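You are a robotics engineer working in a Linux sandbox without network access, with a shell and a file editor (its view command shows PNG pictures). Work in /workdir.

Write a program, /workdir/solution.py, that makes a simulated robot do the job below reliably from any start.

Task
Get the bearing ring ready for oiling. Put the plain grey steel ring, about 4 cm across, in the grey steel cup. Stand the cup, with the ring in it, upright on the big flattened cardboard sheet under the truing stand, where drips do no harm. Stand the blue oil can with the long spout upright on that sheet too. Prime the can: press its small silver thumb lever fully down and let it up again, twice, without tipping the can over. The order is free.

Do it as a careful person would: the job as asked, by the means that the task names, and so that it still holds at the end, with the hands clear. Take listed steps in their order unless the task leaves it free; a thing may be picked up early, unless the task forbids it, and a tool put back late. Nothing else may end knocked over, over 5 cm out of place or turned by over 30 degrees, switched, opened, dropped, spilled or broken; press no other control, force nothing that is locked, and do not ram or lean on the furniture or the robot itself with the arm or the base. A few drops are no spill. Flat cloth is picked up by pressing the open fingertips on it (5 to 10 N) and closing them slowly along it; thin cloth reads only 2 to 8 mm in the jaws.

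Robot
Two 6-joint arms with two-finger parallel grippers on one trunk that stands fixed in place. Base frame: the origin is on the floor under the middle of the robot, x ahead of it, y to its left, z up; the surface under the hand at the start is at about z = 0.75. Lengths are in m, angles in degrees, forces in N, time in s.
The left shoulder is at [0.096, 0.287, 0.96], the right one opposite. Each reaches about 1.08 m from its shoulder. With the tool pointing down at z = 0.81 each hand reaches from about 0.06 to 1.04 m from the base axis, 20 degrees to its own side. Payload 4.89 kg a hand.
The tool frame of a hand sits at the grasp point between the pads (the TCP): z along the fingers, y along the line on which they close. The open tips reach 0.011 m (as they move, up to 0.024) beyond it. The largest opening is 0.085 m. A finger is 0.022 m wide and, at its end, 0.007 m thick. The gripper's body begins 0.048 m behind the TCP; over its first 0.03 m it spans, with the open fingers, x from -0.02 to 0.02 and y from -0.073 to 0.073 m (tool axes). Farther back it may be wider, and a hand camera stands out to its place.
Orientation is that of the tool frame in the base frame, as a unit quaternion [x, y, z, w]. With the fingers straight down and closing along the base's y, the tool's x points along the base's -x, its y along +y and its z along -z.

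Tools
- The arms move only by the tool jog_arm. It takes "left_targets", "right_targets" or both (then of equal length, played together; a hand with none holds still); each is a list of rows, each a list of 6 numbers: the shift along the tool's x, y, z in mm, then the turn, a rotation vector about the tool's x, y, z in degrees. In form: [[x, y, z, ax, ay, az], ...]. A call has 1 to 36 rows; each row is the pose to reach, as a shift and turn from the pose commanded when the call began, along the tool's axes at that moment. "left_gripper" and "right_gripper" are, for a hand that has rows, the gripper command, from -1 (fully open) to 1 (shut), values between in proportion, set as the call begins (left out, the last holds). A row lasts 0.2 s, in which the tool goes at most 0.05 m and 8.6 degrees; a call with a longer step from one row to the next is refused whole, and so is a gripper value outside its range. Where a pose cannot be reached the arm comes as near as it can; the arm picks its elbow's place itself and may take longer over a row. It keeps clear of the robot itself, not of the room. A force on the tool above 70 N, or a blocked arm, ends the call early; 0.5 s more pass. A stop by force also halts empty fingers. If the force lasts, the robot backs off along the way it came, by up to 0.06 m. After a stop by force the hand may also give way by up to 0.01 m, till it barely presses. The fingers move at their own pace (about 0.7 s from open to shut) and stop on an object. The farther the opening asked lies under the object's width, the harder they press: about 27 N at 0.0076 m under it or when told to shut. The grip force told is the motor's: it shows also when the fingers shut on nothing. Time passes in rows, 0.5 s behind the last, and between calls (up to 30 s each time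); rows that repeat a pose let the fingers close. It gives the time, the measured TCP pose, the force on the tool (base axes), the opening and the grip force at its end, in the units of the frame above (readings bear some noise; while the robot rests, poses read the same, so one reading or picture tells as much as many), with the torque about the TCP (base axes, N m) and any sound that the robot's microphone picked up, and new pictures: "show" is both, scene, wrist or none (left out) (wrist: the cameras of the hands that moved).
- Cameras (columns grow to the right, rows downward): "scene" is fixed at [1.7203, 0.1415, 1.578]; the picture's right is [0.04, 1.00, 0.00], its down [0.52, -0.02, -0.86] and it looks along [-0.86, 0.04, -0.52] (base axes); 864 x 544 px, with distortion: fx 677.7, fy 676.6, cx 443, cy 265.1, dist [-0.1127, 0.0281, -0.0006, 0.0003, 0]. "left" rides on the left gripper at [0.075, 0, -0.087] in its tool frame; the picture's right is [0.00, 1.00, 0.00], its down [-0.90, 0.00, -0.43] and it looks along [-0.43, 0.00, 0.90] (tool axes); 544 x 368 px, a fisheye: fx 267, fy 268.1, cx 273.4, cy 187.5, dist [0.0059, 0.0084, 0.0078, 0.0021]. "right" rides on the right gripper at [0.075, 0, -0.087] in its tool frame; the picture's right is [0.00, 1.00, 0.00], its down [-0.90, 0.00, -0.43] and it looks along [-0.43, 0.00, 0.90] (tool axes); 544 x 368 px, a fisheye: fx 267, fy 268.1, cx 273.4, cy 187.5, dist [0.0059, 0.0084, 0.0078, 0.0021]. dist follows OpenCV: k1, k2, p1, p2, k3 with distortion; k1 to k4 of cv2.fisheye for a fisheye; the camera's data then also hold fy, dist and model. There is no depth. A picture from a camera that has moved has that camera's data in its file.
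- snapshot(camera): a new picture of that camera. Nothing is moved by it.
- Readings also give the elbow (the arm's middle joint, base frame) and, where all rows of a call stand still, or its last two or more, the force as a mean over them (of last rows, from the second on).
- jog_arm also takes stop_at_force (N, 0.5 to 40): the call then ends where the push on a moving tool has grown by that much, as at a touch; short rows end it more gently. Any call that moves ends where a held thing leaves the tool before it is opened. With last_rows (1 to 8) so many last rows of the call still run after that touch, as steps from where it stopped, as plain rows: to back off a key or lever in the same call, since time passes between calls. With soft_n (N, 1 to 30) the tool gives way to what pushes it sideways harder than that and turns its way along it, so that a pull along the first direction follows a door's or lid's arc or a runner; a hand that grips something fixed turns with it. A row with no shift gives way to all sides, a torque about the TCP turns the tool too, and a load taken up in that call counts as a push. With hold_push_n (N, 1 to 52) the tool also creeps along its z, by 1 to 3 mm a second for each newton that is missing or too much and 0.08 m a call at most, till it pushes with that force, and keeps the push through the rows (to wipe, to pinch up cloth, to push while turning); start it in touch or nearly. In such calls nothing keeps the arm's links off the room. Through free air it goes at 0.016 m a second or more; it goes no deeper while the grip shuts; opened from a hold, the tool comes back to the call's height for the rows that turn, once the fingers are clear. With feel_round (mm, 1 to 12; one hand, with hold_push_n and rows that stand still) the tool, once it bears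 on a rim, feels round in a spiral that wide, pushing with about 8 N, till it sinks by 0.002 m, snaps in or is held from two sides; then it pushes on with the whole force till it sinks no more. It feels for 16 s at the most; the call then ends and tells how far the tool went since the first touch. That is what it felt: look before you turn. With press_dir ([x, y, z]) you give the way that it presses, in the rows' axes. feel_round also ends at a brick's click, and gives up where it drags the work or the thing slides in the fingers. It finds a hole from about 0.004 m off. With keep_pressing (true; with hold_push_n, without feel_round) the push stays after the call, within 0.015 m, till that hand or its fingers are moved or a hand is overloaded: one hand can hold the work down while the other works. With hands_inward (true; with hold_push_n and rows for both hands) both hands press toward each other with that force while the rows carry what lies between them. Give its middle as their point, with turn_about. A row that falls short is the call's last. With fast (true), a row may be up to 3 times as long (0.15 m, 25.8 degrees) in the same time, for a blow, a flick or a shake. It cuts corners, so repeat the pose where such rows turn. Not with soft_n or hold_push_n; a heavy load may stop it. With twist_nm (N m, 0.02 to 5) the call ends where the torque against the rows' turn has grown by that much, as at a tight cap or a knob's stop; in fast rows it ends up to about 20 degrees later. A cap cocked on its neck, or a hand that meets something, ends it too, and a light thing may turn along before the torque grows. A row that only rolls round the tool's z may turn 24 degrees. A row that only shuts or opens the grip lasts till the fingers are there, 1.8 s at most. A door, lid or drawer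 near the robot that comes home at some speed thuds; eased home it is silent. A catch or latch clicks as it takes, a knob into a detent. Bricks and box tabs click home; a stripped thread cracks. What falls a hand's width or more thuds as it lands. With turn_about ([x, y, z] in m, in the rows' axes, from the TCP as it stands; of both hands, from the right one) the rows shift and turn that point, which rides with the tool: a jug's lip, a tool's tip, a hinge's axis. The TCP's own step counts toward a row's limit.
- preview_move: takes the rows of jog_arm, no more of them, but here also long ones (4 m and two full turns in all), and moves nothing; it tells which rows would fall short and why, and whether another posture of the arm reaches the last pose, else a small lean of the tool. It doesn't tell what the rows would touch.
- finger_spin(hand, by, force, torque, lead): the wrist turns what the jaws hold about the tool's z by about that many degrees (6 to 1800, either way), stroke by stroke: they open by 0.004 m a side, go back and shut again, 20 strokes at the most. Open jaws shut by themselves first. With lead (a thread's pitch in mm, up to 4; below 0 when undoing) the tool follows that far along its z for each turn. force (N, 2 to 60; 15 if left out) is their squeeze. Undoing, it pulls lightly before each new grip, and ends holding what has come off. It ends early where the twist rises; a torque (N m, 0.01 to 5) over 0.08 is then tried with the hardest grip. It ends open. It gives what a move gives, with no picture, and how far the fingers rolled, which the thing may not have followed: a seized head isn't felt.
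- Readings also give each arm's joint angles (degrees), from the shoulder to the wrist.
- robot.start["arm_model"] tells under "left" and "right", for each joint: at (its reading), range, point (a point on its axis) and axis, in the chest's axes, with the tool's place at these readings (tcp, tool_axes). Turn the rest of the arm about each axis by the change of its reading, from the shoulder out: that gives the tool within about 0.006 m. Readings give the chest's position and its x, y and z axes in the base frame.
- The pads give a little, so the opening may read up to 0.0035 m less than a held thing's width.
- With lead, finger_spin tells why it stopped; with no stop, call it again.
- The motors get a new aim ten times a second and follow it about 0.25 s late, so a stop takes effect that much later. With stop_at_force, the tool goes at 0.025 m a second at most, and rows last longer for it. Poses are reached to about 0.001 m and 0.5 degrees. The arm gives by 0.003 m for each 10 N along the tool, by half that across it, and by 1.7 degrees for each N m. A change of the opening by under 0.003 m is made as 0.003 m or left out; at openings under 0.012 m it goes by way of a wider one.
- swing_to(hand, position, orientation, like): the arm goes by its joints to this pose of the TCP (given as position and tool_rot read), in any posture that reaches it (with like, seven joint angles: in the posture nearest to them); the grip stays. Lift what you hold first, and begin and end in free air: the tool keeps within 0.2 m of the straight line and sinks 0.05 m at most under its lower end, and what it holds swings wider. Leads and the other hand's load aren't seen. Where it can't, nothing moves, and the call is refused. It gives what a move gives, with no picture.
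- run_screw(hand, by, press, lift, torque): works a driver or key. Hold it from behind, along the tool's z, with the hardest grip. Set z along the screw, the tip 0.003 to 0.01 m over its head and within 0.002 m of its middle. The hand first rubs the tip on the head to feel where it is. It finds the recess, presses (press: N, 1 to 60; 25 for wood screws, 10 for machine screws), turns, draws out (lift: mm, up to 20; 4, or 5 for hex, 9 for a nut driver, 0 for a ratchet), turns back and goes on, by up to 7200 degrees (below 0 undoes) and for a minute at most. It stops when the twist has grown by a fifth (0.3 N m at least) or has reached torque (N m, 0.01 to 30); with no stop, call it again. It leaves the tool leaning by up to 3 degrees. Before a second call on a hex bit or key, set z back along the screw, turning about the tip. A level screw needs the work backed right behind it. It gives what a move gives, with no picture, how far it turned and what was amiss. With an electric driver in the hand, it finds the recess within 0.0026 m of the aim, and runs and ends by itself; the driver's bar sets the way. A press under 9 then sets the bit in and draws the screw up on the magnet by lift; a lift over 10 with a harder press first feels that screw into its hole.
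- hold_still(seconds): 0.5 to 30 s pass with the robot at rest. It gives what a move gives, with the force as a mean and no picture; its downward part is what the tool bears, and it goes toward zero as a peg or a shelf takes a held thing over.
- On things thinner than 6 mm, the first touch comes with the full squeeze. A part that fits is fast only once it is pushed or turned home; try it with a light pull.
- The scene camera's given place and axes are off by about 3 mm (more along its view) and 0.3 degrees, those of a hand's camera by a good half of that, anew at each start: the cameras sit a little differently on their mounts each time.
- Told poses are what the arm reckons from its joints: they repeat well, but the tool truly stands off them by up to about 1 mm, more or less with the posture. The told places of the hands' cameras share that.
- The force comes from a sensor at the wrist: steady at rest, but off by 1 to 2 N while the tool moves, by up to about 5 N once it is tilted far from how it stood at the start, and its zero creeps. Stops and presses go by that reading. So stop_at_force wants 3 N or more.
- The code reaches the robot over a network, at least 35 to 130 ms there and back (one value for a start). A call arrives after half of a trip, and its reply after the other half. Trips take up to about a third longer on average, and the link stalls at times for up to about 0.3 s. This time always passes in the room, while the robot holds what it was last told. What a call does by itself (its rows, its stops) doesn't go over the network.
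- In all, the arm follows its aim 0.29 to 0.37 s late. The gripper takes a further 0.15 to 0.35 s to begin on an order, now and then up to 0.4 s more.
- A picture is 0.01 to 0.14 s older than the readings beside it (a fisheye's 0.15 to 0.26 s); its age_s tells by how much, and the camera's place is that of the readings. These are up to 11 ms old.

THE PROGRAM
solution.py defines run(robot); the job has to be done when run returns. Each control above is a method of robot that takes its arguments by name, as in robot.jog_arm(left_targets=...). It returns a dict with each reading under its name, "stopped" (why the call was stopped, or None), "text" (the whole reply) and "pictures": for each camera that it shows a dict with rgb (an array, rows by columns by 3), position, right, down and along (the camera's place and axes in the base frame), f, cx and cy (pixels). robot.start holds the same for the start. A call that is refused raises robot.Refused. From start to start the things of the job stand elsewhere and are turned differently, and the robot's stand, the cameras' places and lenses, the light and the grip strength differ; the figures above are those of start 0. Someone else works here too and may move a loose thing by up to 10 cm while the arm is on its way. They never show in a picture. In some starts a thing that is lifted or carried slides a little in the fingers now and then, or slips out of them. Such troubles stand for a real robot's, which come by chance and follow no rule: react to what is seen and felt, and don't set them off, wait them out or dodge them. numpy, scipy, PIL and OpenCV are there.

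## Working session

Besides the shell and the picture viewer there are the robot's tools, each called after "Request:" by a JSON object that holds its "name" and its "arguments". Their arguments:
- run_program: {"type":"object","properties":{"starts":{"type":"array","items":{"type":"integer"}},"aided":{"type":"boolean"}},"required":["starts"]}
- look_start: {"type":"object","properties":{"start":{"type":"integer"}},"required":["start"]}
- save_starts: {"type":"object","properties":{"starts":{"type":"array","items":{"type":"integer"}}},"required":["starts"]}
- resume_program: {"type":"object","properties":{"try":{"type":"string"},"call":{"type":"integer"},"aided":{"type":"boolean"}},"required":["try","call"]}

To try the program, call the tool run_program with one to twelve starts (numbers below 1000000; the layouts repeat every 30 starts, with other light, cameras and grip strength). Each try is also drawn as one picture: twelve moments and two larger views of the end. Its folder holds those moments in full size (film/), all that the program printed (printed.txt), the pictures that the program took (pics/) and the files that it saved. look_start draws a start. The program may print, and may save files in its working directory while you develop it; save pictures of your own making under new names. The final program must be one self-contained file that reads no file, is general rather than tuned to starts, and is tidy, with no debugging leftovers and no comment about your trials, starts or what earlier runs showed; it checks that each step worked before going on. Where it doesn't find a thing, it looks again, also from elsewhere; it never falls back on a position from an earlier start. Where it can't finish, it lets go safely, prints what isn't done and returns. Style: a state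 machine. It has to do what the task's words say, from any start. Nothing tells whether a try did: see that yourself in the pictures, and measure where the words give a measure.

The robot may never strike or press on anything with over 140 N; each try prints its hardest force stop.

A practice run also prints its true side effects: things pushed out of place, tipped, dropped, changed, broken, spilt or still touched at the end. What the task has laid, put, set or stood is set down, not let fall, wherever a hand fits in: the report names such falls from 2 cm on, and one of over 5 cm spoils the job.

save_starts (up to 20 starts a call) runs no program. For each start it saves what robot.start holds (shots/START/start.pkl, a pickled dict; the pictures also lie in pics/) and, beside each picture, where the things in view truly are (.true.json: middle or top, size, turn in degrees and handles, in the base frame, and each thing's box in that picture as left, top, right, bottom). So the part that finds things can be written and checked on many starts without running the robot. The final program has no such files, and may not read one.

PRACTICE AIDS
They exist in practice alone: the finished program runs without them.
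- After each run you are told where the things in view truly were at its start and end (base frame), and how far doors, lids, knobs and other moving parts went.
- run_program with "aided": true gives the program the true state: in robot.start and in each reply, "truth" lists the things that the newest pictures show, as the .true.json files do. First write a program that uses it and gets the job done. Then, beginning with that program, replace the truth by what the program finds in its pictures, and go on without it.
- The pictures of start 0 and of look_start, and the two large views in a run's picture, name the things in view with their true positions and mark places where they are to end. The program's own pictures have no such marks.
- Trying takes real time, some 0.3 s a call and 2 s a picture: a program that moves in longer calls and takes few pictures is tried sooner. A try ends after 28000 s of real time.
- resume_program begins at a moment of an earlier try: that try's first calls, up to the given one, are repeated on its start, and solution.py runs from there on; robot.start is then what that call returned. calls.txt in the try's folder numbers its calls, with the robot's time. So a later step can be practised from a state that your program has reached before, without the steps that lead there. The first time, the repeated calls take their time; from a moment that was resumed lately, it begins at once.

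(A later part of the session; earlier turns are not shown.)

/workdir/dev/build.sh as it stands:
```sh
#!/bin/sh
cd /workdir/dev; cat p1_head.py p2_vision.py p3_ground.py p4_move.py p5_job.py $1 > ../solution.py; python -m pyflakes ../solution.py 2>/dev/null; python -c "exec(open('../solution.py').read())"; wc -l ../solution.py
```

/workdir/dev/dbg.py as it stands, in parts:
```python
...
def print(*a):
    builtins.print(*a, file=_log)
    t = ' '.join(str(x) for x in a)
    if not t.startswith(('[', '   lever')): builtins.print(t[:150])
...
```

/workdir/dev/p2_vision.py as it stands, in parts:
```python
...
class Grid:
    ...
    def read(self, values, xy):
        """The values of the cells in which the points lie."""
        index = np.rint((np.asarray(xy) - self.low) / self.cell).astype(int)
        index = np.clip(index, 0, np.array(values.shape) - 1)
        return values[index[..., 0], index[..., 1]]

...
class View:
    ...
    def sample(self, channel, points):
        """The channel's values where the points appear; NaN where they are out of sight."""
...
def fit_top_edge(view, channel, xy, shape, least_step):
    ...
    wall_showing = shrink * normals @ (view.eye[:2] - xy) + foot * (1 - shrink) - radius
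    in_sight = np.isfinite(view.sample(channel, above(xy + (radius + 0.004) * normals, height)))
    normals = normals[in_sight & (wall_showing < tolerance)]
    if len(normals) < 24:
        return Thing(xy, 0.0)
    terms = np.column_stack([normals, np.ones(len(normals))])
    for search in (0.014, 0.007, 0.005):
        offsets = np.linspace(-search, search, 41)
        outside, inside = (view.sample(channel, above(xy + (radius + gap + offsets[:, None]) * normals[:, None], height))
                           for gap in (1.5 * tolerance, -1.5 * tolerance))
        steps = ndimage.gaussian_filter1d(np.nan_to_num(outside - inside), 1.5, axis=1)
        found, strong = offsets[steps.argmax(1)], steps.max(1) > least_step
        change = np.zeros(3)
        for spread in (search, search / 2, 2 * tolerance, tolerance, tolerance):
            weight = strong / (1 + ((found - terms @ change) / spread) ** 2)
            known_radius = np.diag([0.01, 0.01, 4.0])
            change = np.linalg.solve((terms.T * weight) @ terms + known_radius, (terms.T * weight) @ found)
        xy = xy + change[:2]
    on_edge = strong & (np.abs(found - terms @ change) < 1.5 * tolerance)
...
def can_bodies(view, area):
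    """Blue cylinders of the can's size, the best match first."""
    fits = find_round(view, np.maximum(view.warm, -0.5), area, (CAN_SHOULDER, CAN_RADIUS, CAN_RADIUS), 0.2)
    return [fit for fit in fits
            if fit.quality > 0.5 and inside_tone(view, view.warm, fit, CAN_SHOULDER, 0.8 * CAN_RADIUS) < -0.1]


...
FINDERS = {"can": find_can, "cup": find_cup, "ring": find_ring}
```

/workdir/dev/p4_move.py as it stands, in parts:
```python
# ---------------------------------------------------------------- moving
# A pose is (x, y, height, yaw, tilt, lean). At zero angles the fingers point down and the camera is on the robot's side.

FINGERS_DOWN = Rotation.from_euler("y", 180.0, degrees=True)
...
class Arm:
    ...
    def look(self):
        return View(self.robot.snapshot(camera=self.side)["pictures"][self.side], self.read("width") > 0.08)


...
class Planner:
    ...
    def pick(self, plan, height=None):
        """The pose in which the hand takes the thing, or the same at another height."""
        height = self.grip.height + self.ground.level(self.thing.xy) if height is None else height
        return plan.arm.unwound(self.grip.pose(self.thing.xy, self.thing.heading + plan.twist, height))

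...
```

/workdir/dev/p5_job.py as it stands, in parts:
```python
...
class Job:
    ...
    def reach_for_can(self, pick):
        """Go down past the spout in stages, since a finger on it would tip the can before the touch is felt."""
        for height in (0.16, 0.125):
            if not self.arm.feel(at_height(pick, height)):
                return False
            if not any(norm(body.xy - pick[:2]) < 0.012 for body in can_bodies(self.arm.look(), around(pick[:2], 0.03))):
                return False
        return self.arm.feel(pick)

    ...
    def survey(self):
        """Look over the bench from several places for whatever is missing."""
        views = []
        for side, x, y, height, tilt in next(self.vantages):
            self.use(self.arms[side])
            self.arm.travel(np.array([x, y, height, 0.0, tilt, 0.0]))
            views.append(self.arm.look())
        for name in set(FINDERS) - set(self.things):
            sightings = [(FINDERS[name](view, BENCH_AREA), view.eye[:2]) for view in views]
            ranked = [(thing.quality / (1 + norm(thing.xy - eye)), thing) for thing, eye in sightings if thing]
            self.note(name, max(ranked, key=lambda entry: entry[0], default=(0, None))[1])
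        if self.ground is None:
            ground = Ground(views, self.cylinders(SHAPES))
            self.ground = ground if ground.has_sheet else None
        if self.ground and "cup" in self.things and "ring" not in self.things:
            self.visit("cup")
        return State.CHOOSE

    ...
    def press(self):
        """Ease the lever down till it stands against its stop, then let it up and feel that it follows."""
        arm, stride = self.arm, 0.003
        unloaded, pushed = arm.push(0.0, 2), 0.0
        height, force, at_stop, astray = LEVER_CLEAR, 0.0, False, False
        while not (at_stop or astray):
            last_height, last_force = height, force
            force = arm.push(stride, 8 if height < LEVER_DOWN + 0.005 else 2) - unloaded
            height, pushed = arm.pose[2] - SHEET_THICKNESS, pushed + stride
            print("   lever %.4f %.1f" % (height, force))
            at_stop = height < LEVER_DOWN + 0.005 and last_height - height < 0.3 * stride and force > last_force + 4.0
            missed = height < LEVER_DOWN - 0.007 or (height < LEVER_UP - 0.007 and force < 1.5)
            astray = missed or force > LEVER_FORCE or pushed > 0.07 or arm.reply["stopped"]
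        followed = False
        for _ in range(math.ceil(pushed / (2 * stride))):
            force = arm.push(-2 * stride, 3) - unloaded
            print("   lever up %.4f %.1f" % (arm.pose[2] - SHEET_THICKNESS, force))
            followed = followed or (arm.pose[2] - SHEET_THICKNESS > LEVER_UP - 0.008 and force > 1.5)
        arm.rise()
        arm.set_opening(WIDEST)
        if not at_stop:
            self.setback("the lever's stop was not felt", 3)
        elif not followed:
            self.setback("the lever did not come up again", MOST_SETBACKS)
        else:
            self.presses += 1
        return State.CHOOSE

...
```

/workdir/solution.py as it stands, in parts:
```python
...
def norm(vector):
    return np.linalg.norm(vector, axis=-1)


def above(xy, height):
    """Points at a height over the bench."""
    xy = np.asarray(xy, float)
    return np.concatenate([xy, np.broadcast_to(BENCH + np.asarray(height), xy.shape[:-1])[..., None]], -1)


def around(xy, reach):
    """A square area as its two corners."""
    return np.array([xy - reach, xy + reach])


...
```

```bash
cd /workdir/runs; python - <<'E'
import glob,re
for d in sorted(glob.glob('01[1-5]_start*')):
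    try: L=open(d+'/trace.txt').read().split('\n')
    except: continue
    cur=[];out=[];can=[]
    for l in L:
        m=re.match(r'   lever (0\.\d+) (-?[\d.]+)',l)
        if m: cur.append((float(m[1]),float(m[2])))
        elif l.startswith('   lever up') and cur:
            out.append(' '.join('%.1f:%.0f'%(h*1e3,f) for h,f in cur[-5:])); cur=[]
        if 'aim_at_lever' in l or 'inspect' in l:
            can.append(float(re.search(r'can\((\S+)',l)[1]))
    if out: print(d[4:].replace('start',''),' | '.join(out),' slide',[round((b-a)*1e3) for a,b in zip(can,can[1:])])
E
```

```text
44 141.5:21 139.8:23 137.3:25 135.9:28 135.9:35 | 141.4:22 139.3:23 137.3:24 136.0:28 135.9:35  slide [1, 2]
45 141.8:33 140.0:35 138.1:37 136.3:39 135.9:45 | 141.7:34 139.6:36 138.0:39 136.1:40 136.0:46  slide [4, 3]
46 140.5:18 138.3:20 136.0:21 135.1:26 134.9:32 | 142.6:17 140.3:17 137.6:19 135.4:20 134.8:25  slide [4, 3]
47 141.4:30 139.6:32 137.7:34 136.3:36 136.2:43 | 141.7:30 139.5:33 137.5:34 136.1:37 136.0:42  slide [3, 2]
48 141.8:24 139.3:25 137.3:27 135.0:29 134.9:34 | 140.5:25 138.2:27 136.0:29 135.2:32 135.1:38  slide [5, 5]
49 142.5:18 140.0:20 137.9:21 135.6:22 134.8:26 | 140.3:18 138.3:20 135.9:21 134.7:25 134.5:30  slide [4, 4]
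50 143.3:20 141.3:22 139.1:23 136.6:25 135.8:29 | 141.8:22 139.5:24 137.1:25 136.0:29 135.9:36  slide [5, 4]
51 140.0:36 138.2:38 136.7:41 135.2:43 135.1:49 | 140.6:36 138.9:38 137.1:40 135.3:42 135.2:46  slide [3, 6]
52 142.1:23 139.9:24 138.1:26 135.9:28 135.8:34 | 142.7:22 140.5:24 138.3:26 136.2:27 135.9:34  slide [4, 5]
53 142.2:21 139.6:23 137.7:24 136.2:26 136.0:32 | 142.4:20 139.9:22 137.5:24 136.1:27 135.9:31  slide [4, 4]
54 140.8:34 138.4:37 136.8:38 135.8:43 135.7:48 | 141.7:32 140.1:34 138.2:36 136.5:38 135.8:43  slide [5, 6]
55 141.0:20 138.4:21 136.8:22 135.9:27 135.7:32 | 140.7:19 138.7:20 136.2:22 135.8:26 135.6:32  slide [4, 4]
56 139.4:31 137.7:32 135.7:34 134.7:39 134.6:44 | 141.3:30 139.0:32 137.0:33 135.0:35 134.6:40  slide [5, 6]
57 141.6:34 139.5:36 137.3:38 136.2:41 136.1:45 | 141.9:34 140.6:36 138.1:37 136.4:39 136.3:44  slide [5, 2]
58 142.0:25 140.1:26 137.4:28 135.7:30 135.5:36 | 141.6:26 139.7:28 138.1:29 135.9:31 135.7:35  slide [5, 4]
59 142.7:21 140.3:22 138.1:24 136.3:27 136.3:33 | 142.7:20 140.7:21 138.2:22 136.4:25 136.4:29  slide [1, 1]
0 143.3:20 141.4:21 139.0:22 136.3:24 135.9:29 | 141.7:21 139.5:23 137.3:24 135.9:27 135.7:33  slide [4, 5]
10 141.1:25 139.3:26 137.0:28 136.1:33 136.1:39 | 142.9:23 141.0:25 138.2:27 136.1:29 136.0:34  slide [2, 1]
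13 141.4:33 139.0:36 137.2:38 135.1:41 135.0:46 | 140.8:34 138.9:36 136.4:38 135.4:41 135.1:47  slide [7, 5]
16 141.4:21 139.0:22 136.9:24 134.9:26 134.8:32 | 141.4:21 139.2:23 136.8:24 135.0:26 134.9:32  slide [6]
18 141.2:30 138.7:32 136.8:34 135.5:36 135.1:41 | 140.5:31 139.0:32 136.7:35 135.2:37 135.1:41  slide [1, 5, 5]
21 141.3:18 139.0:20 136.9:21 135.7:26 135.6:32 | 142.9:18 140.9:19 138.8:20 136.1:22 135.6:27  slide [1, 1]
3 141.7:15 139.6:17 137.3:18 134.8:19 134.6:26 | 141.9:15 139.5:17 136.9:18 134.8:18 134.7:25  slide [5, 3]
21 140.9:18 138.7:20 136.7:22 135.5:25 135.4:30 | 141.1:18 139.0:20 136.4:21 135.6:25 135.5:31  slide [4, 3]
3 141.7:16 139.2:17 137.1:18 135.1:19 134.9:25 | 142.5:16 140.0:17 137.7:18 135.1:20 135.0:25  slide [4, 4]
11 141.3:19 138.7:20 136.8:21 135.5:24 135.3:29 | 140.9:19 139.0:20 136.5:21 135.9:25 135.7:31  slide [4, 4]
12 141.5:16 138.9:18 137.2:18 135.9:23 135.8:28 | 141.6:16 139.8:18 137.5:19 136.0:22 135.8:28  slide [5, 3]
20 139.9:19 138.0:21 136.1:22 135.2:26 135.1:32 | 142.7:18 140.7:19 138.1:20 135.9:22 135.2:26  slide [5, 5]
5 143.8:15 140.8:17 138.5:18 136.3:19 136.0:24 | 141.5:17 138.6:18 137.0:19 135.9:23 135.8:29  slide [1, 2]
7 141.9:20 139.6:22 137.5:23 136.2:26 136.1:31 | 142.4:21 139.8:23 137.8:24 136.1:26 136.3:32  slide [5, 5]
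```

```bash
cd /workdir/dev; cp p5_job.py p5_job_dbg.txt; python - <<'E'
p='p5_job.py'; s=open(p).read()
s=''.join(l for l in s.splitlines(True) if 'print("   lever' not in l)
old='''        for name in set(FINDERS) - set(self.things):
'''
new='''        for name in [name for name in FINDERS if name not in self.things]:
'''
assert old in s; s=s.replace(old,new)
old='''            if not any(norm(body.xy - pick[:2]) < 0.012 for body in can_bodies(self.arm.look(), around(pick[:2], 0.03))):
                return False
'''
new='''            bodies = can_bodies(self.arm.look(), around(pick[:2], 0.03))
            if not any(norm(body.xy - pick[:2]) < 0.012 for body in bodies):
                return False
'''
assert old in s; s=s.replace(old,new)
open(p,'w').write(s)
p='p2_vision.py'; s=open(p).read()
old='''        outside, inside = (view.sample(channel, above(xy + (radius + gap + offsets[:, None]) * normals[:, None], height))
                           for gap in (1.5 * tolerance, -1.5 * tolerance))
'''
new='''        radii = radius + offsets[:, None]
        outside, inside = (view.sample(channel, above(xy + (radii + gap) * normals[:, None], height))
                           for gap in (1.5 * tolerance, -1.5 * tolerance))
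'''
assert old in s; s=s.replace(old,new)
open(p,'w').write(s)
p='p4_move.py'; s=open(p).read()
old='''# A pose is (x, y, height, yaw, tilt, lean). At zero angles the fingers point down and the camera is on the robot's side.
'''
new='''# A pose is (x, y, height, yaw, tilt, lean). At zero angles the fingers point down, the camera on the robot's side.
'''
assert old in s; s=s.replace(old,new)
open(p,'w').write(s)
E
./build.sh; awk 'length>120{print FILENAME": "FNR": "length}' ../solution.py; grep -n 'print(\|open(' ../solution.py; tail -c 200 ../solution.py | cat -A | tail -5; grep -n -B3 -A3 '^class Ground\|^# ------' ../solution.py | head -80
python - <<'E'
import ast,re,collections
src=open('/workdir/solution.py').read(); t=ast.parse(src)
names=set()
for n in ast.walk(t):
    if isinstance(n,(ast.FunctionDef,ast.ClassDef)): names.add(n.name)
    if isinstance(n,ast.Name) and isinstance(n.ctx,ast.Store): names.add(n.id)
    if isinstance(n,ast.Attribute) and isinstance(n.ctx,ast.Store): names.add(n.attr)
    if isinstance(n,ast.alias): names.add((n.asname or n.name).split('.')[0])
print('used once:',[n for n in sorted(names) if len(re.findall(r'\b'+n+r'\b',src))<2])
E
```

```text
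961 ../solution.py
665:            print("Not done:", STEPS[step])
667:            print("The ring is in the cup, the cup and the oil can stand on the sheet, and the can is primed.")
705:        print(f"While trying to {STEPS[self.step]}: {reason}.")
        return State.END$
$
$
def run(robot):$
    Job(robot).run()$
36-}
37-
38-
39:# ---------------------------------------------------------------- geometry
40-
41-def unit(degrees):
42-    """Level unit vectors for one or many headings."""
--
83-    return np.where(passes, 1.0, gap).min((-2, -1))
84-
85-
86:# ---------------------------------------------------------------- seeing
87-
88-@dataclass(frozen=True)
89-class Thing:
--
272-FINDERS = {"can": find_can, "cup": find_cup, "ring": find_ring}
273-
274-
275:class Ground:
276-    """Where the bench and the cardboard sheet lie bare, from pictures that see the bench ahead of the robot."""
277-
278-    def __init__(self, views, cylinders):
--
347-        return [xy for xy in spots if self.grid.read(self.room, xy) > 0.06]
348-
349-
350:# ---------------------------------------------------------------- moving
351-# A pose is (x, y, height, yaw, tilt, lean). At zero angles the fingers point down, the camera on the robot's side.
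352-
353-FINGERS_DOWN = Rotation.from_euler("y", 180.0, degrees=True)
--
477-        return View(self.robot.snapshot(camera=self.side)["pictures"][self.side], self.read("width") > 0.08)
478-
479-
480:# ---------------------------------------------------------------- planning
481-
482-@dataclass(frozen=True)
483-class Grip:
--
595-                                             self.place(plan, self.grip.height), self.place(plan, HOVER)]))
596-
597-
598:# ---------------------------------------------------------------- the job
599-
600-class State(Enum):
601-    SURVEY = auto()
used once: ['aim_at_lever', 'align', 'choose', 'finish', 'grasp', 'inspect', 'set_down']
```

```bash
cd /workdir; cp solution.py dev/final_v4.py; md5sum solution.py
```

```text
6d4ba8db74db87faf2501ab24b9c1a93  solution.py
```

Request:
{"name": "run_program", "arguments": {"starts": [60,61,62,63,64,65,66,67,68,69,70,71]}}

```text
start 60: the program ran to its end; ended at 332 s after 170 calls; force stops 0; side effects: none; picture: runs/016_start60/film.png
truly, at the start (base frame, m): bearing ring middle [0.369, 0.136, 0.753], turned -54.0 degrees; steel soaking cup middle [0.506, 0.212, 0.78], turned 117.0 degrees; flattened carton middle [0.934, 0.376, 0.752], turned -90.0 degrees; oil can middle [0.469, 0.022, 0.837], turned -25.0 degrees; oil can thumb lever middle [0.414, 0.047, 0.873], turned to -0.0 degrees (shut 0.0, open 22.0); spoke nipple middle [0.855, 0.417, 1.102], turned to -75.0 degrees (shut 720.0, open -900.0); spoke nipple middle [0.859, 0.422, 1.059], turned to -220.0 degrees (shut 720.0, open -900.0); left feeler screw middle [0.858, 0.469, 1.026], turned to 0.0 degrees (shut 2160.0, open -1440.0); right feeler screw middle [0.853, 0.375, 1.021], turned to -0.0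 degrees (shut 2160.0, open -1440.0); thick cardboard core middle [0.699, -0.11, 0.787], turned -90.0 degrees; spoke nipple middle [0.671, -0.249, 0.805], turned to 0.0 degrees (shut 720.0, open -900.0); spoke nipple middle [0.712, -0.235, 0.809], turned to 0.0 degrees (shut 720.0, open -900.0); spoke nipple middle [0.634, -0.272, 0.809], turned to 0.0 degrees (shut 720.0, open -900.0); spoke nipple middle [0.932, 0.406, 1.251], turned to -360.0 degrees (shut 720.0, open -900.0); wrapped pink chain guard middle [0.836, -0.165, 0.813], turned -125.0 degrees; black seat pin middle [0.788, -0.138, 0.76], turned 136.0 degrees
truly, at the end (base frame, m): bearing ring middle [0.732, 0.336, 0.761], turned -59.0 degrees; steel soaking cup middle [0.732, 0.338, 0.784], turned 119.0 degrees; flattened carton middle [0.937, 0.376, 0.752], turned -90.0 degrees; oil can middle [0.76, 0.174, 0.841], turned 0.0 degrees; oil can thumb lever middle [0.7, 0.175, 0.877], turned to -0.0 degrees (shut 0.0, open 22.0)
truly, parts that move: oil can thumb lever turns from 0 (shut) to 22 (open) degrees: -0 at the start, -0 to 22 on the way, -0 at the end; spoke nipple turns from 720 (shut) to -900 (open) degrees: -75 at the start, -75 to -75 on the way, -75 at the end; spoke nipple turns from 720 (shut) to -900 (open) degrees: -220 at the start, -220 to -220 on the way, -220 at the end; left feeler screw turns from 2160 (shut) to -1440 (open) degrees: 0 at the start, 0 to 0 on the way, 0 at the end; right feeler screw turns from 2160 (shut) to -1440 (open) degrees: -0 at the start, -0 to -0 on the way, -0 at the end; spoke nipple turns from 720 (shut) to -900 (open) degrees: 0 at the start, 0 to 0 on the way, 0 at the end; spoke nipple turns from 720 (shut) to -900 (open) degrees: 0 at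 the start, 0 to 0 on the way, 0 at the end; spoke nipple turns from 720 (shut) to -900 (open) degrees: 0 at the start, 0 to 0 on the way, 0 at the end
While trying to put the ring in the cup: the fingers did not get hold of it.
The ring is in the cup, the cup and the oil can stand on the sheet, and the can is primed.

start 61: the program ran to its end; ended at 311 s after 158 calls; force stops 0; side effects: none; picture: runs/016_start61/film.png
truly, at the start (base frame, m): bearing ring middle [0.367, 0.242, 0.753], turned 170.0 degrees; steel soaking cup middle [0.388, -0.068, 0.78], turned -122.0 degrees; flattened carton middle [0.834, 0.126, 0.752], turned -90.0 degrees; oil can middle [0.337, -0.277, 0.837], turned -172.0 degrees; oil can thumb lever middle [0.397, -0.269, 0.873], turned to -0.0 degrees (shut 0.0, open 22.0); spoke nipple middle [0.759, 0.172, 1.059], turned to -220.0 degrees (shut 720.0, open -900.0); left feeler screw middle [0.758, 0.219, 1.026], turned to 0.0 degrees (shut 2160.0, open -1440.0); right feeler screw middle [0.753, 0.125, 1.021], turned to -0.0 degrees (shut 2160.0, open -1440.0); spoke nipple middle [0.773, 0.17, 1.018], turned to -40.0 degrees (shut 720.0, open -900.0); spoke nipple middle [0.776, 0.163, 1.185], turned to -270.0 degrees (shut 720.0, open -900.0); spoke nipple middle [0.795, 0.173, 0.98], turned to -15.0 degrees (shut 720.0, open -900.0); spoke nipple middle [0.8, 0.163, 1.221], turned to -60.0 degrees (shut 720.0, open -900.0); thick cardboard core middle [0.599, -0.36, 0.787], turned -90.0 degrees; gauge arm middle [0.828, 0.18, 0.917], turned to 0.5 degrees (shut 0.0, open 32.0); wrapped pink chain guard middle [0.736, -0.415, 0.813], turned -125.0 degrees; purple hanger packet middle [0.697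, 0.251, 0.758], turned -174.0 degrees
truly, at the end (base frame, m): bearing ring middle [0.637, 0.09, 0.761], turned 166.0 degrees; steel soaking cup middle [0.637, 0.089, 0.784], turned -122.0 degrees; flattened carton middle [0.837, 0.125, 0.752], turned -90.0 degrees; oil can middle [0.658, -0.076, 0.841], turned -2.0 degrees; oil can thumb lever middle [0.598, -0.074, 0.877], turned to -0.0 degrees (shut 0.0, open 22.0)
truly, parts that move: oil can thumb lever turns from 0 (shut) to 22 (open) degrees: -0 at the start, -0 to 22 on the way, -0 at the end; spoke nipple turns from 720 (shut) to -900 (open) degrees: -220 at the start, -220 to -220 on the way, -220 at the end; left feeler screw turns from 2160 (shut) to -1440 (open) degrees: 0 at the start, 0 to 0 on the way, 0 at the end; right feeler screw turns from 2160 (shut) to -1440 (open) degrees: -0 at the start, -0 to -0 on the way, -0 at the end; spoke nipple turns from 720 (shut) to -900 (open) degrees: -40 at the start, -40 to -40 on the way, -40 at the end; spoke nipple turns from 720 (shut) to -900 (open) degrees: -270 at the start, -270 to -270 on the way, -270 at the end; spoke nipple turns from 720 (shut) to -900 (open) degrees: -15 at the start, -15 to -15 on the way, -15 at the end; spoke nipple turns from 720 (shut) to -900 (open) degrees: -60 at the start, -60 to -60 on the way, -60 at the end
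The ring is in the cup, the cup and the oil can stand on the sheet, and the can is primed.

start 62: the program ran to its end; ended at 352 s after 188 calls; force stops 1, the hardest at 70 N; side effects: none; picture: runs/016_start62/film.png
truly, at the start (base frame, m): bearing ring middle [0.421, -0.023, 0.753], turned 61.0 degrees; steel soaking cup middle [0.3, 0.112, 0.78], turned 148.0 degrees; flattened carton middle [0.834, 0.226, 0.752], turned -90.0 degrees; oil can middle [0.261, -0.245, 0.837], turned -122.0 degrees; oil can thumb lever middle [0.293, -0.194, 0.873], turned to -0.0 degrees (shut 0.0, open 22.0); left feeler screw middle [0.758, 0.319, 1.026], turned to 0.0 degrees (shut 2160.0, open -1440.0); right feeler screw middle [0.753, 0.225, 1.021], turned to -0.0 degrees (shut 2160.0, open -1440.0); spoke nipple middle [0.773, 0.27, 1.018], turned to -40.0 degrees (shut 720.0, open -900.0); thick cardboard core middle [0.599, -0.26, 0.787], turned -90.0 degrees; spoke nipple middle [0.795, 0.273, 0.98], turned to -15.0 degrees (shut 720.0, open -900.0); wrapped pink chain guard middle [0.736, -0.315, 0.813], turned -125.0 degrees; black seat pin middle [0.688, -0.288, 0.76], turned 136.0 degrees; spoke nipple middle [0.825, 0.27, 0.949], turned to -190.0 degrees (shut 720.0, open -900.0); gauge arm middle [0.828, 0.28, 0.917], turned to 0.5 degrees (shut 0.0, open 32.0); pink mudguard middle [0.735, -0.452, 0.797], turned -91.0 degrees; pipe wrench middle [0.751, -0.123, 0.763], turned -167.0 degrees
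truly, at the end (base frame, m): bearing ring middle [0.637, 0.19, 0.761], turned 64.0 degrees; steel soaking cup middle [0.636, 0.189, 0.784], turned 146.0 degrees; flattened carton middle [0.836, 0.226, 0.752], turned -90.0 degrees; oil can middle [0.663, 0.027, 0.841], turned 3.0 degrees; oil can thumb lever middle [0.603, 0.024, 0.877], turned to -0.0 degrees (shut 0.0, open 22.0)
truly, parts that move: oil can thumb lever turns from 0 (shut) to 22 (open) degrees: -0 at the start, -0 to 22 on the way, -0 at the end; left feeler screw turns from 2160 (shut) to -1440 (open) degrees: 0 at the start, 0 to 0 on the way, 0 at the end; right feeler screw turns from 2160 (shut) to -1440 (open) degrees: -0 at the start, -0 to -0 on the way, -0 at the end; spoke nipple turns from 720 (shut) to -900 (open) degrees: -40 at the start, -40 to -40 on the way, -40 at the end; spoke nipple turns from 720 (shut) to -900 (open) degrees: -15 at the start, -15 to -15 on the way, -15 at the end; spoke nipple turns from 720 (shut) to -900 (open) degrees: -190 at the start, -190 to -190 on the way, -190 at the end; gauge arm turns from 0 (shut) to 32 (open) degrees: 0.5 at the start, 0.5 to 0.9 on the way, 0.9 at the end; spoke nipple turns from 720 (shut) to -900 (open) degrees: 0 at the start, 0 to 0 on the way, 0 at the end
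While trying to stand the oil can on the sheet: it slipped out of the fingers.
While trying to stand the oil can on the sheet: the carry was cut short.
The ring is in the cup, the cup and the oil can stand on the sheet, and the can is primed.

start 63: the program ran to its end; ended at 324 s after 171 calls; force stops 0; side effects: none; picture: runs/016_start63/film.png
truly, at the start (base frame, m): bearing ring middle [0.443, 0.272, 0.753], turned -109.0 degrees; steel soaking cup middle [0.332, 0.183, 0.78], turned -66.0 degrees; flattened carton middle [0.834, 0.226, 0.752], turned -90.0 degrees; oil can middle [0.32, -0.01, 0.837], turned -93.0 degrees; oil can thumb lever middle [0.323, 0.05, 0.873], turned to -0.0 degrees (shut 0.0, open 22.0); left feeler screw middle [0.758, 0.319, 1.026], turned to 0.0 degrees (shut 2160.0, open -1440.0); spoke nipple middle [0.755, 0.267, 1.102], turned to -75.0 degrees (shut 720.0, open -900.0); spoke nipple middle [0.759, 0.272, 1.059], turned to -220.0 degrees (shut 720.0, open -900.0); spoke nipple middle [0.761, 0.268, 1.145], turned to -20.0 degrees (shut 720.0, open -900.0); right feeler screw middle [0.753, 0.225, 1.021], turned to -0.0 degrees (shut 2160.0, open -1440.0); thick cardboard core middle [0.599, -0.26, 0.787], turned -90.0 degrees; gauge arm middle [0.828, 0.28, 0.917], turned to 0.5 degrees (shut 0.0, open 32.0); purple hanger packet middle [0.697, 0.351, 0.758], turned -174.0 degrees; pipe wrench middle [0.751, -0.123, 0.763], turned -167.0 degrees; wrapped pink chain guard middle [0.736, -0.315, 0.813], turned -125.0 degrees; black seat pin middle [0.688, -0.288, 0.76], turned 136.0 degrees
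truly, at the end (base frame, m): bearing ring middle [0.631, 0.195, 0.761], turned 4.0 degrees; steel soaking cup middle [0.632, 0.194, 0.784], turned -65.0 degrees; flattened carton middle [0.836, 0.226, 0.752], turned -90.0 degrees; oil can middle [0.663, 0.027, 0.841], turned 0.0 degrees; oil can thumb lever middle [0.603, 0.027, 0.877], turned to -0.0 degrees (shut 0.0, open 22.0)
truly, parts that move: oil can thumb lever turns from 0 (shut) to 22 (open) degrees: -0 at the start, -0 to 22 on the way, -0 at the end; left feeler screw turns from 2160 (shut) to -1440 (open) degrees: 0 at the start, 0 to 0 on the way, 0 at the end; spoke nipple turns from 720 (shut) to -900 (open) degrees: -75 at the start, -75 to -75 on the way, -75 at the end; spoke nipple turns from 720 (shut) to -900 (open) degrees: -220 at the start, -220 to -220 on the way, -220 at the end; spoke nipple turns from 720 (shut) to -900 (open) degrees: -20 at the start, -20 to -20 on the way, -20 at the end; right feeler screw turns from 2160 (shut) to -1440 (open) degrees: -0 at the start, -0 to -0 on the way, -0 at the end; gauge arm turns from 0 (shut) to 32 (open) degrees: 0.5 at the start, 0.5 to 0.9 on the way, 0.9 at the end; wrench adjusting screw turns from -1440 (shut) to 1620 (open) degrees: -0 at the start, -0 to -0 on the way, -0 at the end
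While trying to put the ring in the cup: it slipped out of the fingers.
The ring is in the cup, the cup and the oil can stand on the sheet, and the can is primed.

start 64: the program ran to its end; ended at 324 s after 154 calls; force stops 0; side effects: none; picture: runs/016_start64/film.png
truly, at the start (base frame, m): bearing ring middle [0.469, 0.466, 0.753], turned -179.0 degrees; steel soaking cup middle [0.324, 0.301, 0.78], turned 126.0 degrees; flattened carton middle [0.884, 0.376, 0.752], turned -90.0 degrees; oil can middle [0.352, 0.108, 0.837], turned 121.0 degrees; oil can thumb lever middle [0.383, 0.056, 0.873], turned to -0.0 degrees (shut 0.0, open 22.0); left feeler screw middle [0.808, 0.469, 1.026], turned to 0.0 degrees (shut 2160.0, open -1440.0); right feeler screw middle [0.803, 0.375, 1.021], turned to -0.0 degrees (shut 2160.0, open -1440.0); thick cardboard core middle [0.649, -0.11, 0.787], turned -90.0 degrees
truly, at the end (base frame, m): bearing ring middle [0.679, 0.345, 0.761], turned 179.0 degrees; steel soaking cup middle [0.68, 0.345, 0.784], turned 125.0 degrees; flattened carton middle [0.887, 0.376, 0.752], turned -90.0 degrees; oil can middle [0.71, 0.181, 0.841], turned -1.0 degrees; oil can thumb lever middle [0.65, 0.182, 0.877], turned to -0.0 degrees (shut 0.0, open 22.0)
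truly, parts that move: oil can thumb lever turns from 0 (shut) to 22 (open) degrees: -0 at the start, -0 to 22 on the way, -0 at the end; left feeler screw turns from 2160 (shut) to -1440 (open) degrees: 0 at the start, 0 to 0 on the way, 0 at the end; right feeler screw turns from 2160 (shut) to -1440 (open) degrees: -0 at the start, -0 to -0 on the way, -0 at the end; spoke nipple turns from 720 (shut) to -900 (open) degrees: -360 at the start, -360 to -0 on the way, -40 at the end; wrench adjusting screw turns from -1440 (shut) to 1620 (open) degrees: -0 at the start, -0 to -0 on the way, -0 at the end; wrench jaw slides from -16 (shut) to 18 (open) mm: -0 at the start, -0 to -0 on the way, -0 at the end; gauge arm turns from 0 (shut) to 32 (open) degrees: 0.5 at the start, 0.5 to 1 on the way, 1 at the end; right handwheel turns from 2160 (shut) to -3240 (open) degrees: -0 at the start, -0 to -0 on the way, -0 at the end
The ring is in the cup, the cup and the oil can stand on the sheet, and the can is primed.

start 65: the program ran to its end; ended at 330 s after 158 calls; force stops 0; side effects: none; picture: runs/016_start65/film.png
truly, at the start (base frame, m): bearing ring middle [0.431, 0.092, 0.753], turned -49.0 degrees; steel soaking cup middle [0.571, 0.28, 0.78], turned -172.0 degrees; flattened carton middle [1.034, 0.227, 0.752], turned -90.0 degrees; oil can middle [0.478, -0.242, 0.837], turned -34.0 degrees; oil can thumb lever middle [0.429, -0.209, 0.873], turned to -0.0 degrees (shut 0.0, open 22.0); left feeler screw middle [0.958, 0.319, 1.026], turned to 0.0 degrees (shut 2160.0, open -1440.0); spoke nipple middle [0.955, 0.268, 1.102], turned to -75.0 degrees (shut 720.0, open -900.0); spoke nipple middle [0.961, 0.269, 1.145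], turned to -20.0 degrees (shut 720.0, open -900.0); spoke nipple middle [0.976, 0.263, 1.185], turned to -270.0 degrees (shut 720.0, open -900.0); right feeler screw middle [0.953, 0.225, 1.021], turned to -0.0 degrees (shut 2160.0, open -1440.0); spoke nipple middle [1.0, 0.263, 1.221], turned to -60.0 degrees (shut 720.0, open -900.0); thick cardboard core middle [0.799, -0.26, 0.787], turned -90.0 degrees; 20 inch knobbly tyre middle [0.754, 0.805, 0.876], turned -60.0 degrees
truly, at the end (base frame, m): bearing ring middle [0.83, 0.195, 0.761], turned 2.0 degrees; steel soaking cup middle [0.833, 0.194, 0.784], turned -174.0 degrees; flattened carton middle [1.037, 0.226, 0.752], turned -90.0 degrees; oil can middle [0.861, 0.029, 0.841], turned 0.0 degrees; oil can thumb lever middle [0.801, 0.03, 0.877], turned to -0.0 degrees (shut 0.0, open 22.0)
truly, parts that move: oil can thumb lever turns from 0 (shut) to 22 (open) degrees: -0 at the start, -0 to 22 on the way, -0 at the end; left feeler screw turns from 2160 (shut) to -1440 (open) degrees: 0 at the start, 0 to 0 on the way, 0 at the end; spoke nipple turns from 720 (shut) to -900 (open) degrees: -75 at the start, -75 to -75 on the way, -75 at the end; spoke nipple turns from 720 (shut) to -900 (open) degrees: -20 at the start, -20 to -20 on the way, -20 at the end; spoke nipple turns from 720 (shut) to -900 (open) degrees: -270 at the start, -270 to -270 on the way, -270 at the end; right feeler screw turns from 2160 (shut) to -1440 (open) degrees: -0 at the start, -0 to -0 on the way, -0 at the end; spoke nipple turns from 720 (shut) to -900 (open) degrees: -60 at the start, -60 to -60 on the way, -60 at the end; wrench adjusting screw turns from -1440 (shut) to 1620 (open) degrees: -0 at the start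, -0 to -0 on the way, -0 at the end
The ring is in the cup, the cup and the oil can stand on the sheet, and the can is primed.

start 66: the program ran to its end; ended at 289 s after 142 calls; force stops 0; side effects: none; picture: runs/016_start66/film.png
truly, at the start (base frame, m): bearing ring middle [0.284, 0.195, 0.753], turned 25.0 degrees; steel soaking cup middle [0.413, 0.232, 0.78], turned -107.0 degrees; flattened carton middle [0.834, 0.226, 0.752], turned -90.0 degrees; oil can middle [0.328, -0.113, 0.837], turned -137.0 degrees; oil can thumb lever middle [0.372, -0.072, 0.873], turned to -0.0 degrees (shut 0.0, open 22.0); left feeler screw middle [0.758, 0.319, 1.026], turned to 0.0 degrees (shut 2160.0, open -1440.0); spoke nipple middle [0.759, 0.272, 1.059], turned to -220.0 degrees (shut 720.0, open -900.0); spoke nipple middle [0.776, 0.263, 1.185], turned to -270.0 degrees (shut 720.0, open -900.0); spoke nipple middle [0.773, 0.27, 1.018], turned to -40.0 degrees (shut 720.0, open -900.0); right feeler screw middle [0.753, 0.225, 1.021], turned to -0.0 degrees (shut 2160.0, open -1440.0); spoke nipple middle [0.8, 0.263, 1.221], turned to -60.0 degrees (shut 720.0, open -900.0); spoke nipple middle [0.795, 0.273, 0.98], turned to -15.0 degrees (shut 720.0, open -900.0); thick cardboard core middle [0.599, -0.26, 0.787], turned -90.0 degrees; spoke nipple middle [0.832, 0.256, 1.251], turned to -360.0 degrees (shut 720.0, open -900.0); gauge arm middle [0.828, 0.28, 0.917], turned to 0.5 degrees (shut 0.0, open 32.0); pipe wrench middle [0.751, -0.123, 0.763], turned -167.0 degrees
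truly, at the end (base frame, m): bearing ring middle [0.629, 0.193, 0.761], turned 20.0 degrees; steel soaking cup middle [0.631, 0.194, 0.784], turned -109.0 degrees; flattened carton middle [0.836, 0.226, 0.752], turned -90.0 degrees; oil can middle [0.659, 0.031, 0.841], turned 0.0 degrees; oil can thumb lever middle [0.599, 0.031, 0.877], turned to -0.0 degrees (shut 0.0, open 22.0)
truly, parts that move: oil can thumb lever turns from 0 (shut) to 22 (open) degrees: -0 at the start, -0 to 22 on the way, -0 at the end; left feeler screw turns from 2160 (shut) to -1440 (open) degrees: 0 at the start, 0 to 0 on the way, 0 at the end; spoke nipple turns from 720 (shut) to -900 (open) degrees: -220 at the start, -220 to -220 on the way, -220 at the end; spoke nipple turns from 720 (shut) to -900 (open) degrees: -270 at the start, -270 to -270 on the way, -270 at the end; spoke nipple turns from 720 (shut) to -900 (open) degrees: -40 at the start, -40 to -40 on the way, -40 at the end; right feeler screw turns from 2160 (shut) to -1440 (open) degrees: -0 at the start, -0 to -0 on the way, -0 at the end; spoke nipple turns from 720 (shut) to -900 (open) degrees: -60 at the start, -60 to -60 on the way, -60 at the end; spoke nipple turns from 720 (shut) to -900 (open) degrees: -15 at the start, -15 to -15 on the way, -15 at the end
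The ring is in the cup, the cup and the oil can stand on the sheet, and the can is primed.

start 67: the program ran to its end; ended at 347 s after 176 calls; force stops 0; side effects: none; picture: runs/016_start67/film.png
truly, at the start (base frame, m): bearing ring middle [0.37, 0.425, 0.753], turned -15.0 degrees; steel soaking cup middle [0.399, 0.222, 0.78], turned -46.0 degrees; flattened carton middle [0.984, 0.376, 0.752], turned -90.0 degrees; oil can middle [0.432, -0.043, 0.837], turned -33.0 degrees; oil can thumb lever middle [0.381, -0.01, 0.873], turned to -0.0 degrees (shut 0.0, open 22.0); left feeler screw middle [0.908, 0.469, 1.026], turned to 0.0 degrees (shut 2160.0, open -1440.0); right feeler screw middle [0.903, 0.375, 1.021], turned to -0.0 degrees (shut 2160.0, open -1440.0); purple hanger packet middle [0.847, 0.501, 0.758], turned -174.0 degrees
truly, at the end (base frame, m): bearing ring middle [0.78, 0.345, 0.761], turned -23.0 degrees; steel soaking cup middle [0.782, 0.346, 0.784], turned -49.0 degrees; flattened carton middle [0.987, 0.376, 0.752], turned -90.0 degrees; oil can middle [0.814, 0.182, 0.841], turned 0.0 degrees; oil can thumb lever middle [0.754, 0.183, 0.877], turned to -0.0 degrees (shut 0.0, open 22.0)
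truly, parts that move: oil can thumb lever turns from 0 (shut) to 22 (open) degrees: -0 at the start, -0 to 22 on the way, -0 at the end; left feeler screw turns from 2160 (shut) to -1440 (open) degrees: 0 at the start, 0 to 0 on the way, 0 at the end; right feeler screw turns from 2160 (shut) to -1440 (open) degrees: -0 at the start, -0 to -0 on the way, -0 at the end; wrench adjusting screw turns from -1440 (shut) to 1620 (open) degrees: -0 at the start, -0 to -0 on the way, -0 at the end; wrench jaw slides from -16 (shut) to 18 (open) mm: -0 at the start, -0 to -0 on the way, -0 at the end; gauge arm turns from 0 (shut) to 32 (open) degrees: 0.5 at the start, 0.5 to 1 on the way, 1 at the end; right handwheel turns from 2160 (shut) to -3240 (open) degrees: -0 at the start, -0 to -0 on the way, -0 at the end; spoke nipple turns from 720 (shut) to -900 (open) degrees: -40 at the start, -40 to -40 on the way, -40 at the end
While trying to stand the oil can on the sheet: it slipped out of the fingers.
The ring is in the cup, the cup and the oil can stand on the sheet, and the can is primed.

start 68: the program ran to its end; ended at 322 s after 168 calls; force stops 0; side effects: none; picture: runs/016_start68/film.png
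truly, at the start (base frame, m): bearing ring middle [0.44, 0.325, 0.753], turned -155.0 degrees; steel soaking cup middle [0.29, 0.199, 0.78], turned 23.0 degrees; flattened carton middle [0.834, 0.226, 0.752], turned -90.0 degrees; oil can middle [0.333, -0.039, 0.837], turned -107.0 degrees; oil can thumb lever middle [0.35, 0.018, 0.873], turned to -0.0 degrees (shut 0.0, open 22.0); left feeler screw middle [0.758, 0.319, 1.026], turned to 0.0 degrees (shut 2160.0, open -1440.0); right feeler screw middle [0.753, 0.225, 1.021], turned to -0.0 degrees (shut 2160.0, open -1440.0); spoke nipple middle [0.528, 0.766, 0.84], turned to 0.0 degrees (shut 720.0, open -900.0); purple hanger packet middle [0.697, 0.351, 0.758], turned -174.0 degrees; 20 inch knobbly tyre middle [0.555, 0.805, 0.876], turned -60.0 degrees; gauge arm middle [0.828, 0.28, 0.917], turned to 0.5 degrees (shut 0.0, open 32.0); spoke nipple middle [0.52, 0.808, 0.839], turned to -0.0 degrees (shut 720.0, open -900.0); left handwheel middle [0.957, 0.41, 1.105], turned to 0.0 degrees (shut 540.0, open -5400.0); narrow clear bag middle [0.841, 0.403, 0.772]; carton flap middle [0.798, 0.662, 0.752], turned -90.0 degrees; left axle cup middle [0.953, 0.335, 1.101], slid to 0.0 (shut 0.003, open -0.03)
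truly, at the end (base frame, m): bearing ring middle [0.633, 0.197, 0.761], turned -153.0 degrees; steel soaking cup middle [0.634, 0.196, 0.784], turned 25.0 degrees; flattened carton middle [0.836, 0.226, 0.752], turned -90.0 degrees; oil can middle [0.667, 0.032, 0.841], turned -1.0 degrees; oil can thumb lever middle [0.607, 0.033, 0.877], turned to -0.0 degrees (shut 0.0, open 22.0)
truly, parts that move: oil can thumb lever turns from 0 (shut) to 22 (open) degrees: -0 at the start, -0 to 22 on the way, -0 at the end; left feeler screw turns from 2160 (shut) to -1440 (open) degrees: 0 at the start, 0 to 0 on the way, 0 at the end; right feeler screw turns from 2160 (shut) to -1440 (open) degrees: -0 at the start, -0 to -0 on the way, -0 at the end; spoke nipple turns from 720 (shut) to -900 (open) degrees: 0 at the start, 0 to 0 on the way, 0 at the end; gauge arm turns from 0 (shut) to 32 (open) degrees: 0.5 at the start, 0.5 to 0.9 on the way, 0.9 at the end; spoke nipple turns from 720 (shut) to -900 (open) degrees: -0 at the start, -0 to -0 on the way, -0 at the end; left handwheel turns from 540 (shut) to -5400 (open) degrees: 0 at the start, 0 to 0 on the way, 0 at the end; left axle cup slides from 3 (shut) to -30 (open) mm: 0 at the start, 0 to 0 on the way, 0 at the end
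While trying to put the ring in the cup: the fingers did not get hold of it.
The ring is in the cup, the cup and the oil can stand on the sheet, and the can is primed.

start 69: the program ran to its end; ended at 327 s after 166 calls; force stops 0; side effects: none; picture: runs/016_start69/film.png
truly, at the start (base frame, m): bearing ring middle [0.448, 0.614, 0.753], turned -76.0 degrees; steel soaking cup middle [0.3, 0.191, 0.78], turned 89.0 degrees; flattened carton middle [0.834, 0.526, 0.752], turned -90.0 degrees; oil can middle [0.443, 0.214, 0.837], turned -102.0 degrees; oil can thumb lever middle [0.455, 0.273, 0.873], turned to -0.0 degrees (shut 0.0, open 22.0); thick cardboard core middle [0.599, 0.04, 0.787], turned -90.0 degrees; right feeler screw middle [0.753, 0.525, 1.021], turned to -0.0 degrees (shut 2160.0, open -1440.0); spoke nipple middle [0.759, 0.572, 1.059], turned to -220.0 degrees (shut 720.0, open -900.0); left feeler screw middle [0.758, 0.619, 1.026], turned to 0.0 degrees (shut 2160.0, open -1440.0); black seat pin middle [0.688, 0.012, 0.76], turned 136.0 degrees; wrapped pink chain guard middle [0.736, -0.015, 0.813], turned -125.0 degrees; spoke nipple middle [0.795, 0.573, 0.98], turned to -15.0 degrees (shut 720.0, open -900.0); pipe wrench middle [0.751, 0.177, 0.763], turned -167.0 degrees; pink mudguard middle [0.735, -0.152, 0.797], turned -91.0 degrees
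truly, at the end (base frame, m): bearing ring middle [0.636, 0.49, 0.761], turned -17.0 degrees; steel soaking cup middle [0.637, 0.49, 0.784], turned 89.0 degrees; flattened carton middle [0.836, 0.526, 0.752], turned -90.0 degrees; oil can middle [0.661, 0.328, 0.841], turned 4.0 degrees; oil can thumb lever middle [0.601, 0.324, 0.877], turned to -0.0 degrees (shut 0.0, open 22.0)
truly, parts that move: oil can thumb lever turns from 0 (shut) to 22 (open) degrees: -0 at the start, -0 to 22 on the way, -0 at the end; right feeler screw turns from 2160 (shut) to -1440 (open) degrees: -0 at the start, -0 to -0 on the way, -0 at the end; spoke nipple turns from 720 (shut) to -900 (open) degrees: -220 at the start, -220 to -220 on the way, -220 at the end; left feeler screw turns from 2160 (shut) to -1440 (open) degrees: 0 at the start, 0 to 0 on the way, 0 at the end; spoke nipple turns from 720 (shut) to -900 (open) degrees: -15 at the start, -15 to -15 on the way, -15 at the end; spoke nipple turns from 720 (shut) to -900 (open) degrees: 0 at the start, 0 to 0 on the way, 0 at the end; spoke nipple turns from 720 (shut) to -900 (open) degrees: 0 at the start, 0 to 0 on the way, 0 at the end; spare bronze wheel axle turns from 0 (shut) to 360 (open) degrees: 0.1 at the start, 0.1 to 0.1 on the way, 0.1 at the end
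While trying to put the ring in the cup: it slipped out of the fingers.
The ring is in the cup, the cup and the oil can stand on the sheet, and the can is primed.

start 70: the program ran to its end; ended at 294 s after 145 calls; force stops 0; side effects: none; picture: runs/016_start70/film.png
truly, at the start (base frame, m): bearing ring middle [0.374, 0.433, 0.753], turned 154.0 degrees; steel soaking cup middle [0.393, 0.105, 0.78], turned -110.0 degrees; flattened carton middle [0.934, 0.276, 0.752], turned -90.0 degrees; oil can middle [0.523, -0.04, 0.837], turned -2.0 degrees; oil can thumb lever middle [0.463, -0.037, 0.873], turned to -0.0 degrees (shut 0.0, open 22.0); left feeler screw middle [0.858, 0.369, 1.026], turned to 0.0 degrees (shut 2160.0, open -1440.0); spoke nipple middle [0.855, 0.317, 1.102], turned to -75.0 degrees (shut 720.0, open -900.0); spoke nipple middle [0.861, 0.318, 1.145], turned to -20.0 degrees (shut 720.0, open -900.0); right feeler screw middle [0.853, 0.275, 1.021], turned to -0.0 degrees (shut 2160.0, open -1440.0); 20 inch knobbly tyre middle [0.655, 0.855, 0.876], turned -60.0 degrees
truly, at the end (base frame, m): bearing ring middle [0.731, 0.242, 0.761], turned 150.0 degrees; steel soaking cup middle [0.731, 0.242, 0.784], turned -111.0 degrees; flattened carton middle [0.936, 0.276, 0.752], turned -90.0 degrees; oil can middle [0.761, 0.078, 0.841], turned 0.0 degrees; oil can thumb lever middle [0.701, 0.078, 0.877], turned to -0.0 degrees (shut 0.0, open 22.0)
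truly, parts that move: oil can thumb lever turns from 0 (shut) to 22 (open) degrees: -0 at the start, -0 to 22 on the way, -0 at the end; left feeler screw turns from 2160 (shut) to -1440 (open) degrees: 0 at the start, 0 to 0 on the way, 0 at the end; spoke nipple turns from 720 (shut) to -900 (open) degrees: -75 at the start, -75 to -75 on the way, -75 at the end; spoke nipple turns from 720 (shut) to -900 (open) degrees: -20 at the start, -20 to -20 on the way, -20 at the end; right feeler screw turns from 2160 (shut) to -1440 (open) degrees: -0 at the start, -0 to -0 on the way, -0 at the end; spoke nipple turns from 720 (shut) to -900 (open) degrees: 0 at the start, -40 to 0 on the way, -40 at the end; spoke nipple turns from 720 (shut) to -900 (open) degrees: 0 at the start, 0 to 0 on the way, 0 at the end; spoke nipple turns from 720 (shut) to -900 (open) degrees: 0 at the start, 0 to 0 on the way, 0 at the end
The ring is in the cup, the cup and the oil can stand on the sheet, and the can is primed.

start 71: the program ran to its end; ended at 299 s after 145 calls; force stops 0; side effects: none; picture: runs/016_start71/film.png
truly, at the start (base frame, m): bearing ring middle [0.356, 0.368, 0.753], turned -142.0 degrees; steel soaking cup middle [0.381, 0.016, 0.78], turned -22.0 degrees; flattened carton middle [0.934, 0.226, 0.752], turned -90.0 degrees; oil can middle [0.546, -0.134, 0.837], turned 72.0 degrees; oil can thumb lever middle [0.528, -0.191, 0.873], turned to -0.0 degrees (shut 0.0, open 22.0); spoke nipple middle [0.855, 0.267, 1.102], turned to -75.0 degrees (shut 720.0, open -900.0); spoke nipple middle [0.861, 0.268, 1.145], turned to -20.0 degrees (shut 720.0, open -900.0); spoke nipple middle [0.859, 0.272, 1.059], turned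 to -220.0 degrees (shut 720.0, open -900.0); left feeler screw middle [0.858, 0.319, 1.026], turned to 0.0 degrees (shut 2160.0, open -1440.0); right feeler screw middle [0.853, 0.225, 1.021], turned to -0.0 degrees (shut 2160.0, open -1440.0); thick cardboard core middle [0.699, -0.26, 0.787], turned -90.0 degrees; wrapped pink chain guard middle [0.836, -0.315, 0.813], turned -125.0 degrees; black seat pin middle [0.788, -0.288, 0.76], turned 136.0 degrees; gauge arm middle [0.928, 0.28, 0.917], turned to 0.5 degrees (shut 0.0, open 32.0)
truly, at the end (base frame, m): bearing ring middle [0.733, 0.19, 0.761], turned -126.0 degrees; steel soaking cup middle [0.732, 0.19, 0.784], turned -3.0 degrees; flattened carton middle [0.936, 0.226, 0.752], turned -90.0 degrees; oil can middle [0.758, 0.026, 0.841], turned 0.0 degrees; oil can thumb lever middle [0.698, 0.025, 0.877], turned to -0.0 degrees (shut 0.0, open 22.0)
truly, parts that move: oil can thumb lever turns from 0 (shut) to 22 (open) degrees: -0 at the start, -0 to 22 on the way, -0 at the end; spoke nipple turns from 720 (shut) to -900 (open) degrees: -75 at the start, -75 to -75 on the way, -75 at the end; spoke nipple turns from 720 (shut) to -900 (open) degrees: -20 at the start, -20 to -20 on the way, -20 at the end; spoke nipple turns from 720 (shut) to -900 (open) degrees: -220 at the start, -220 to -220 on the way, -220 at the end; left feeler screw turns from 2160 (shut) to -1440 (open) degrees: 0 at the start, 0 to 0 on the way, 0 at the end; right feeler screw turns from 2160 (shut) to -1440 (open) degrees: -0 at the start, -0 to -0 on the way, -0 at the end; gauge arm turns from 0 (shut) to 32 (open) degrees: 0.5 at the start, 0.5 to 1.4 on the way, 1.4 at the end; spoke nipple turns from 720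 (shut) to -900 (open) degrees: 0 at the start, 0 to 0 on the way, 0 at the end
The ring is in the cup, the cup and the oil can stand on the sheet, and the can is primed.
```

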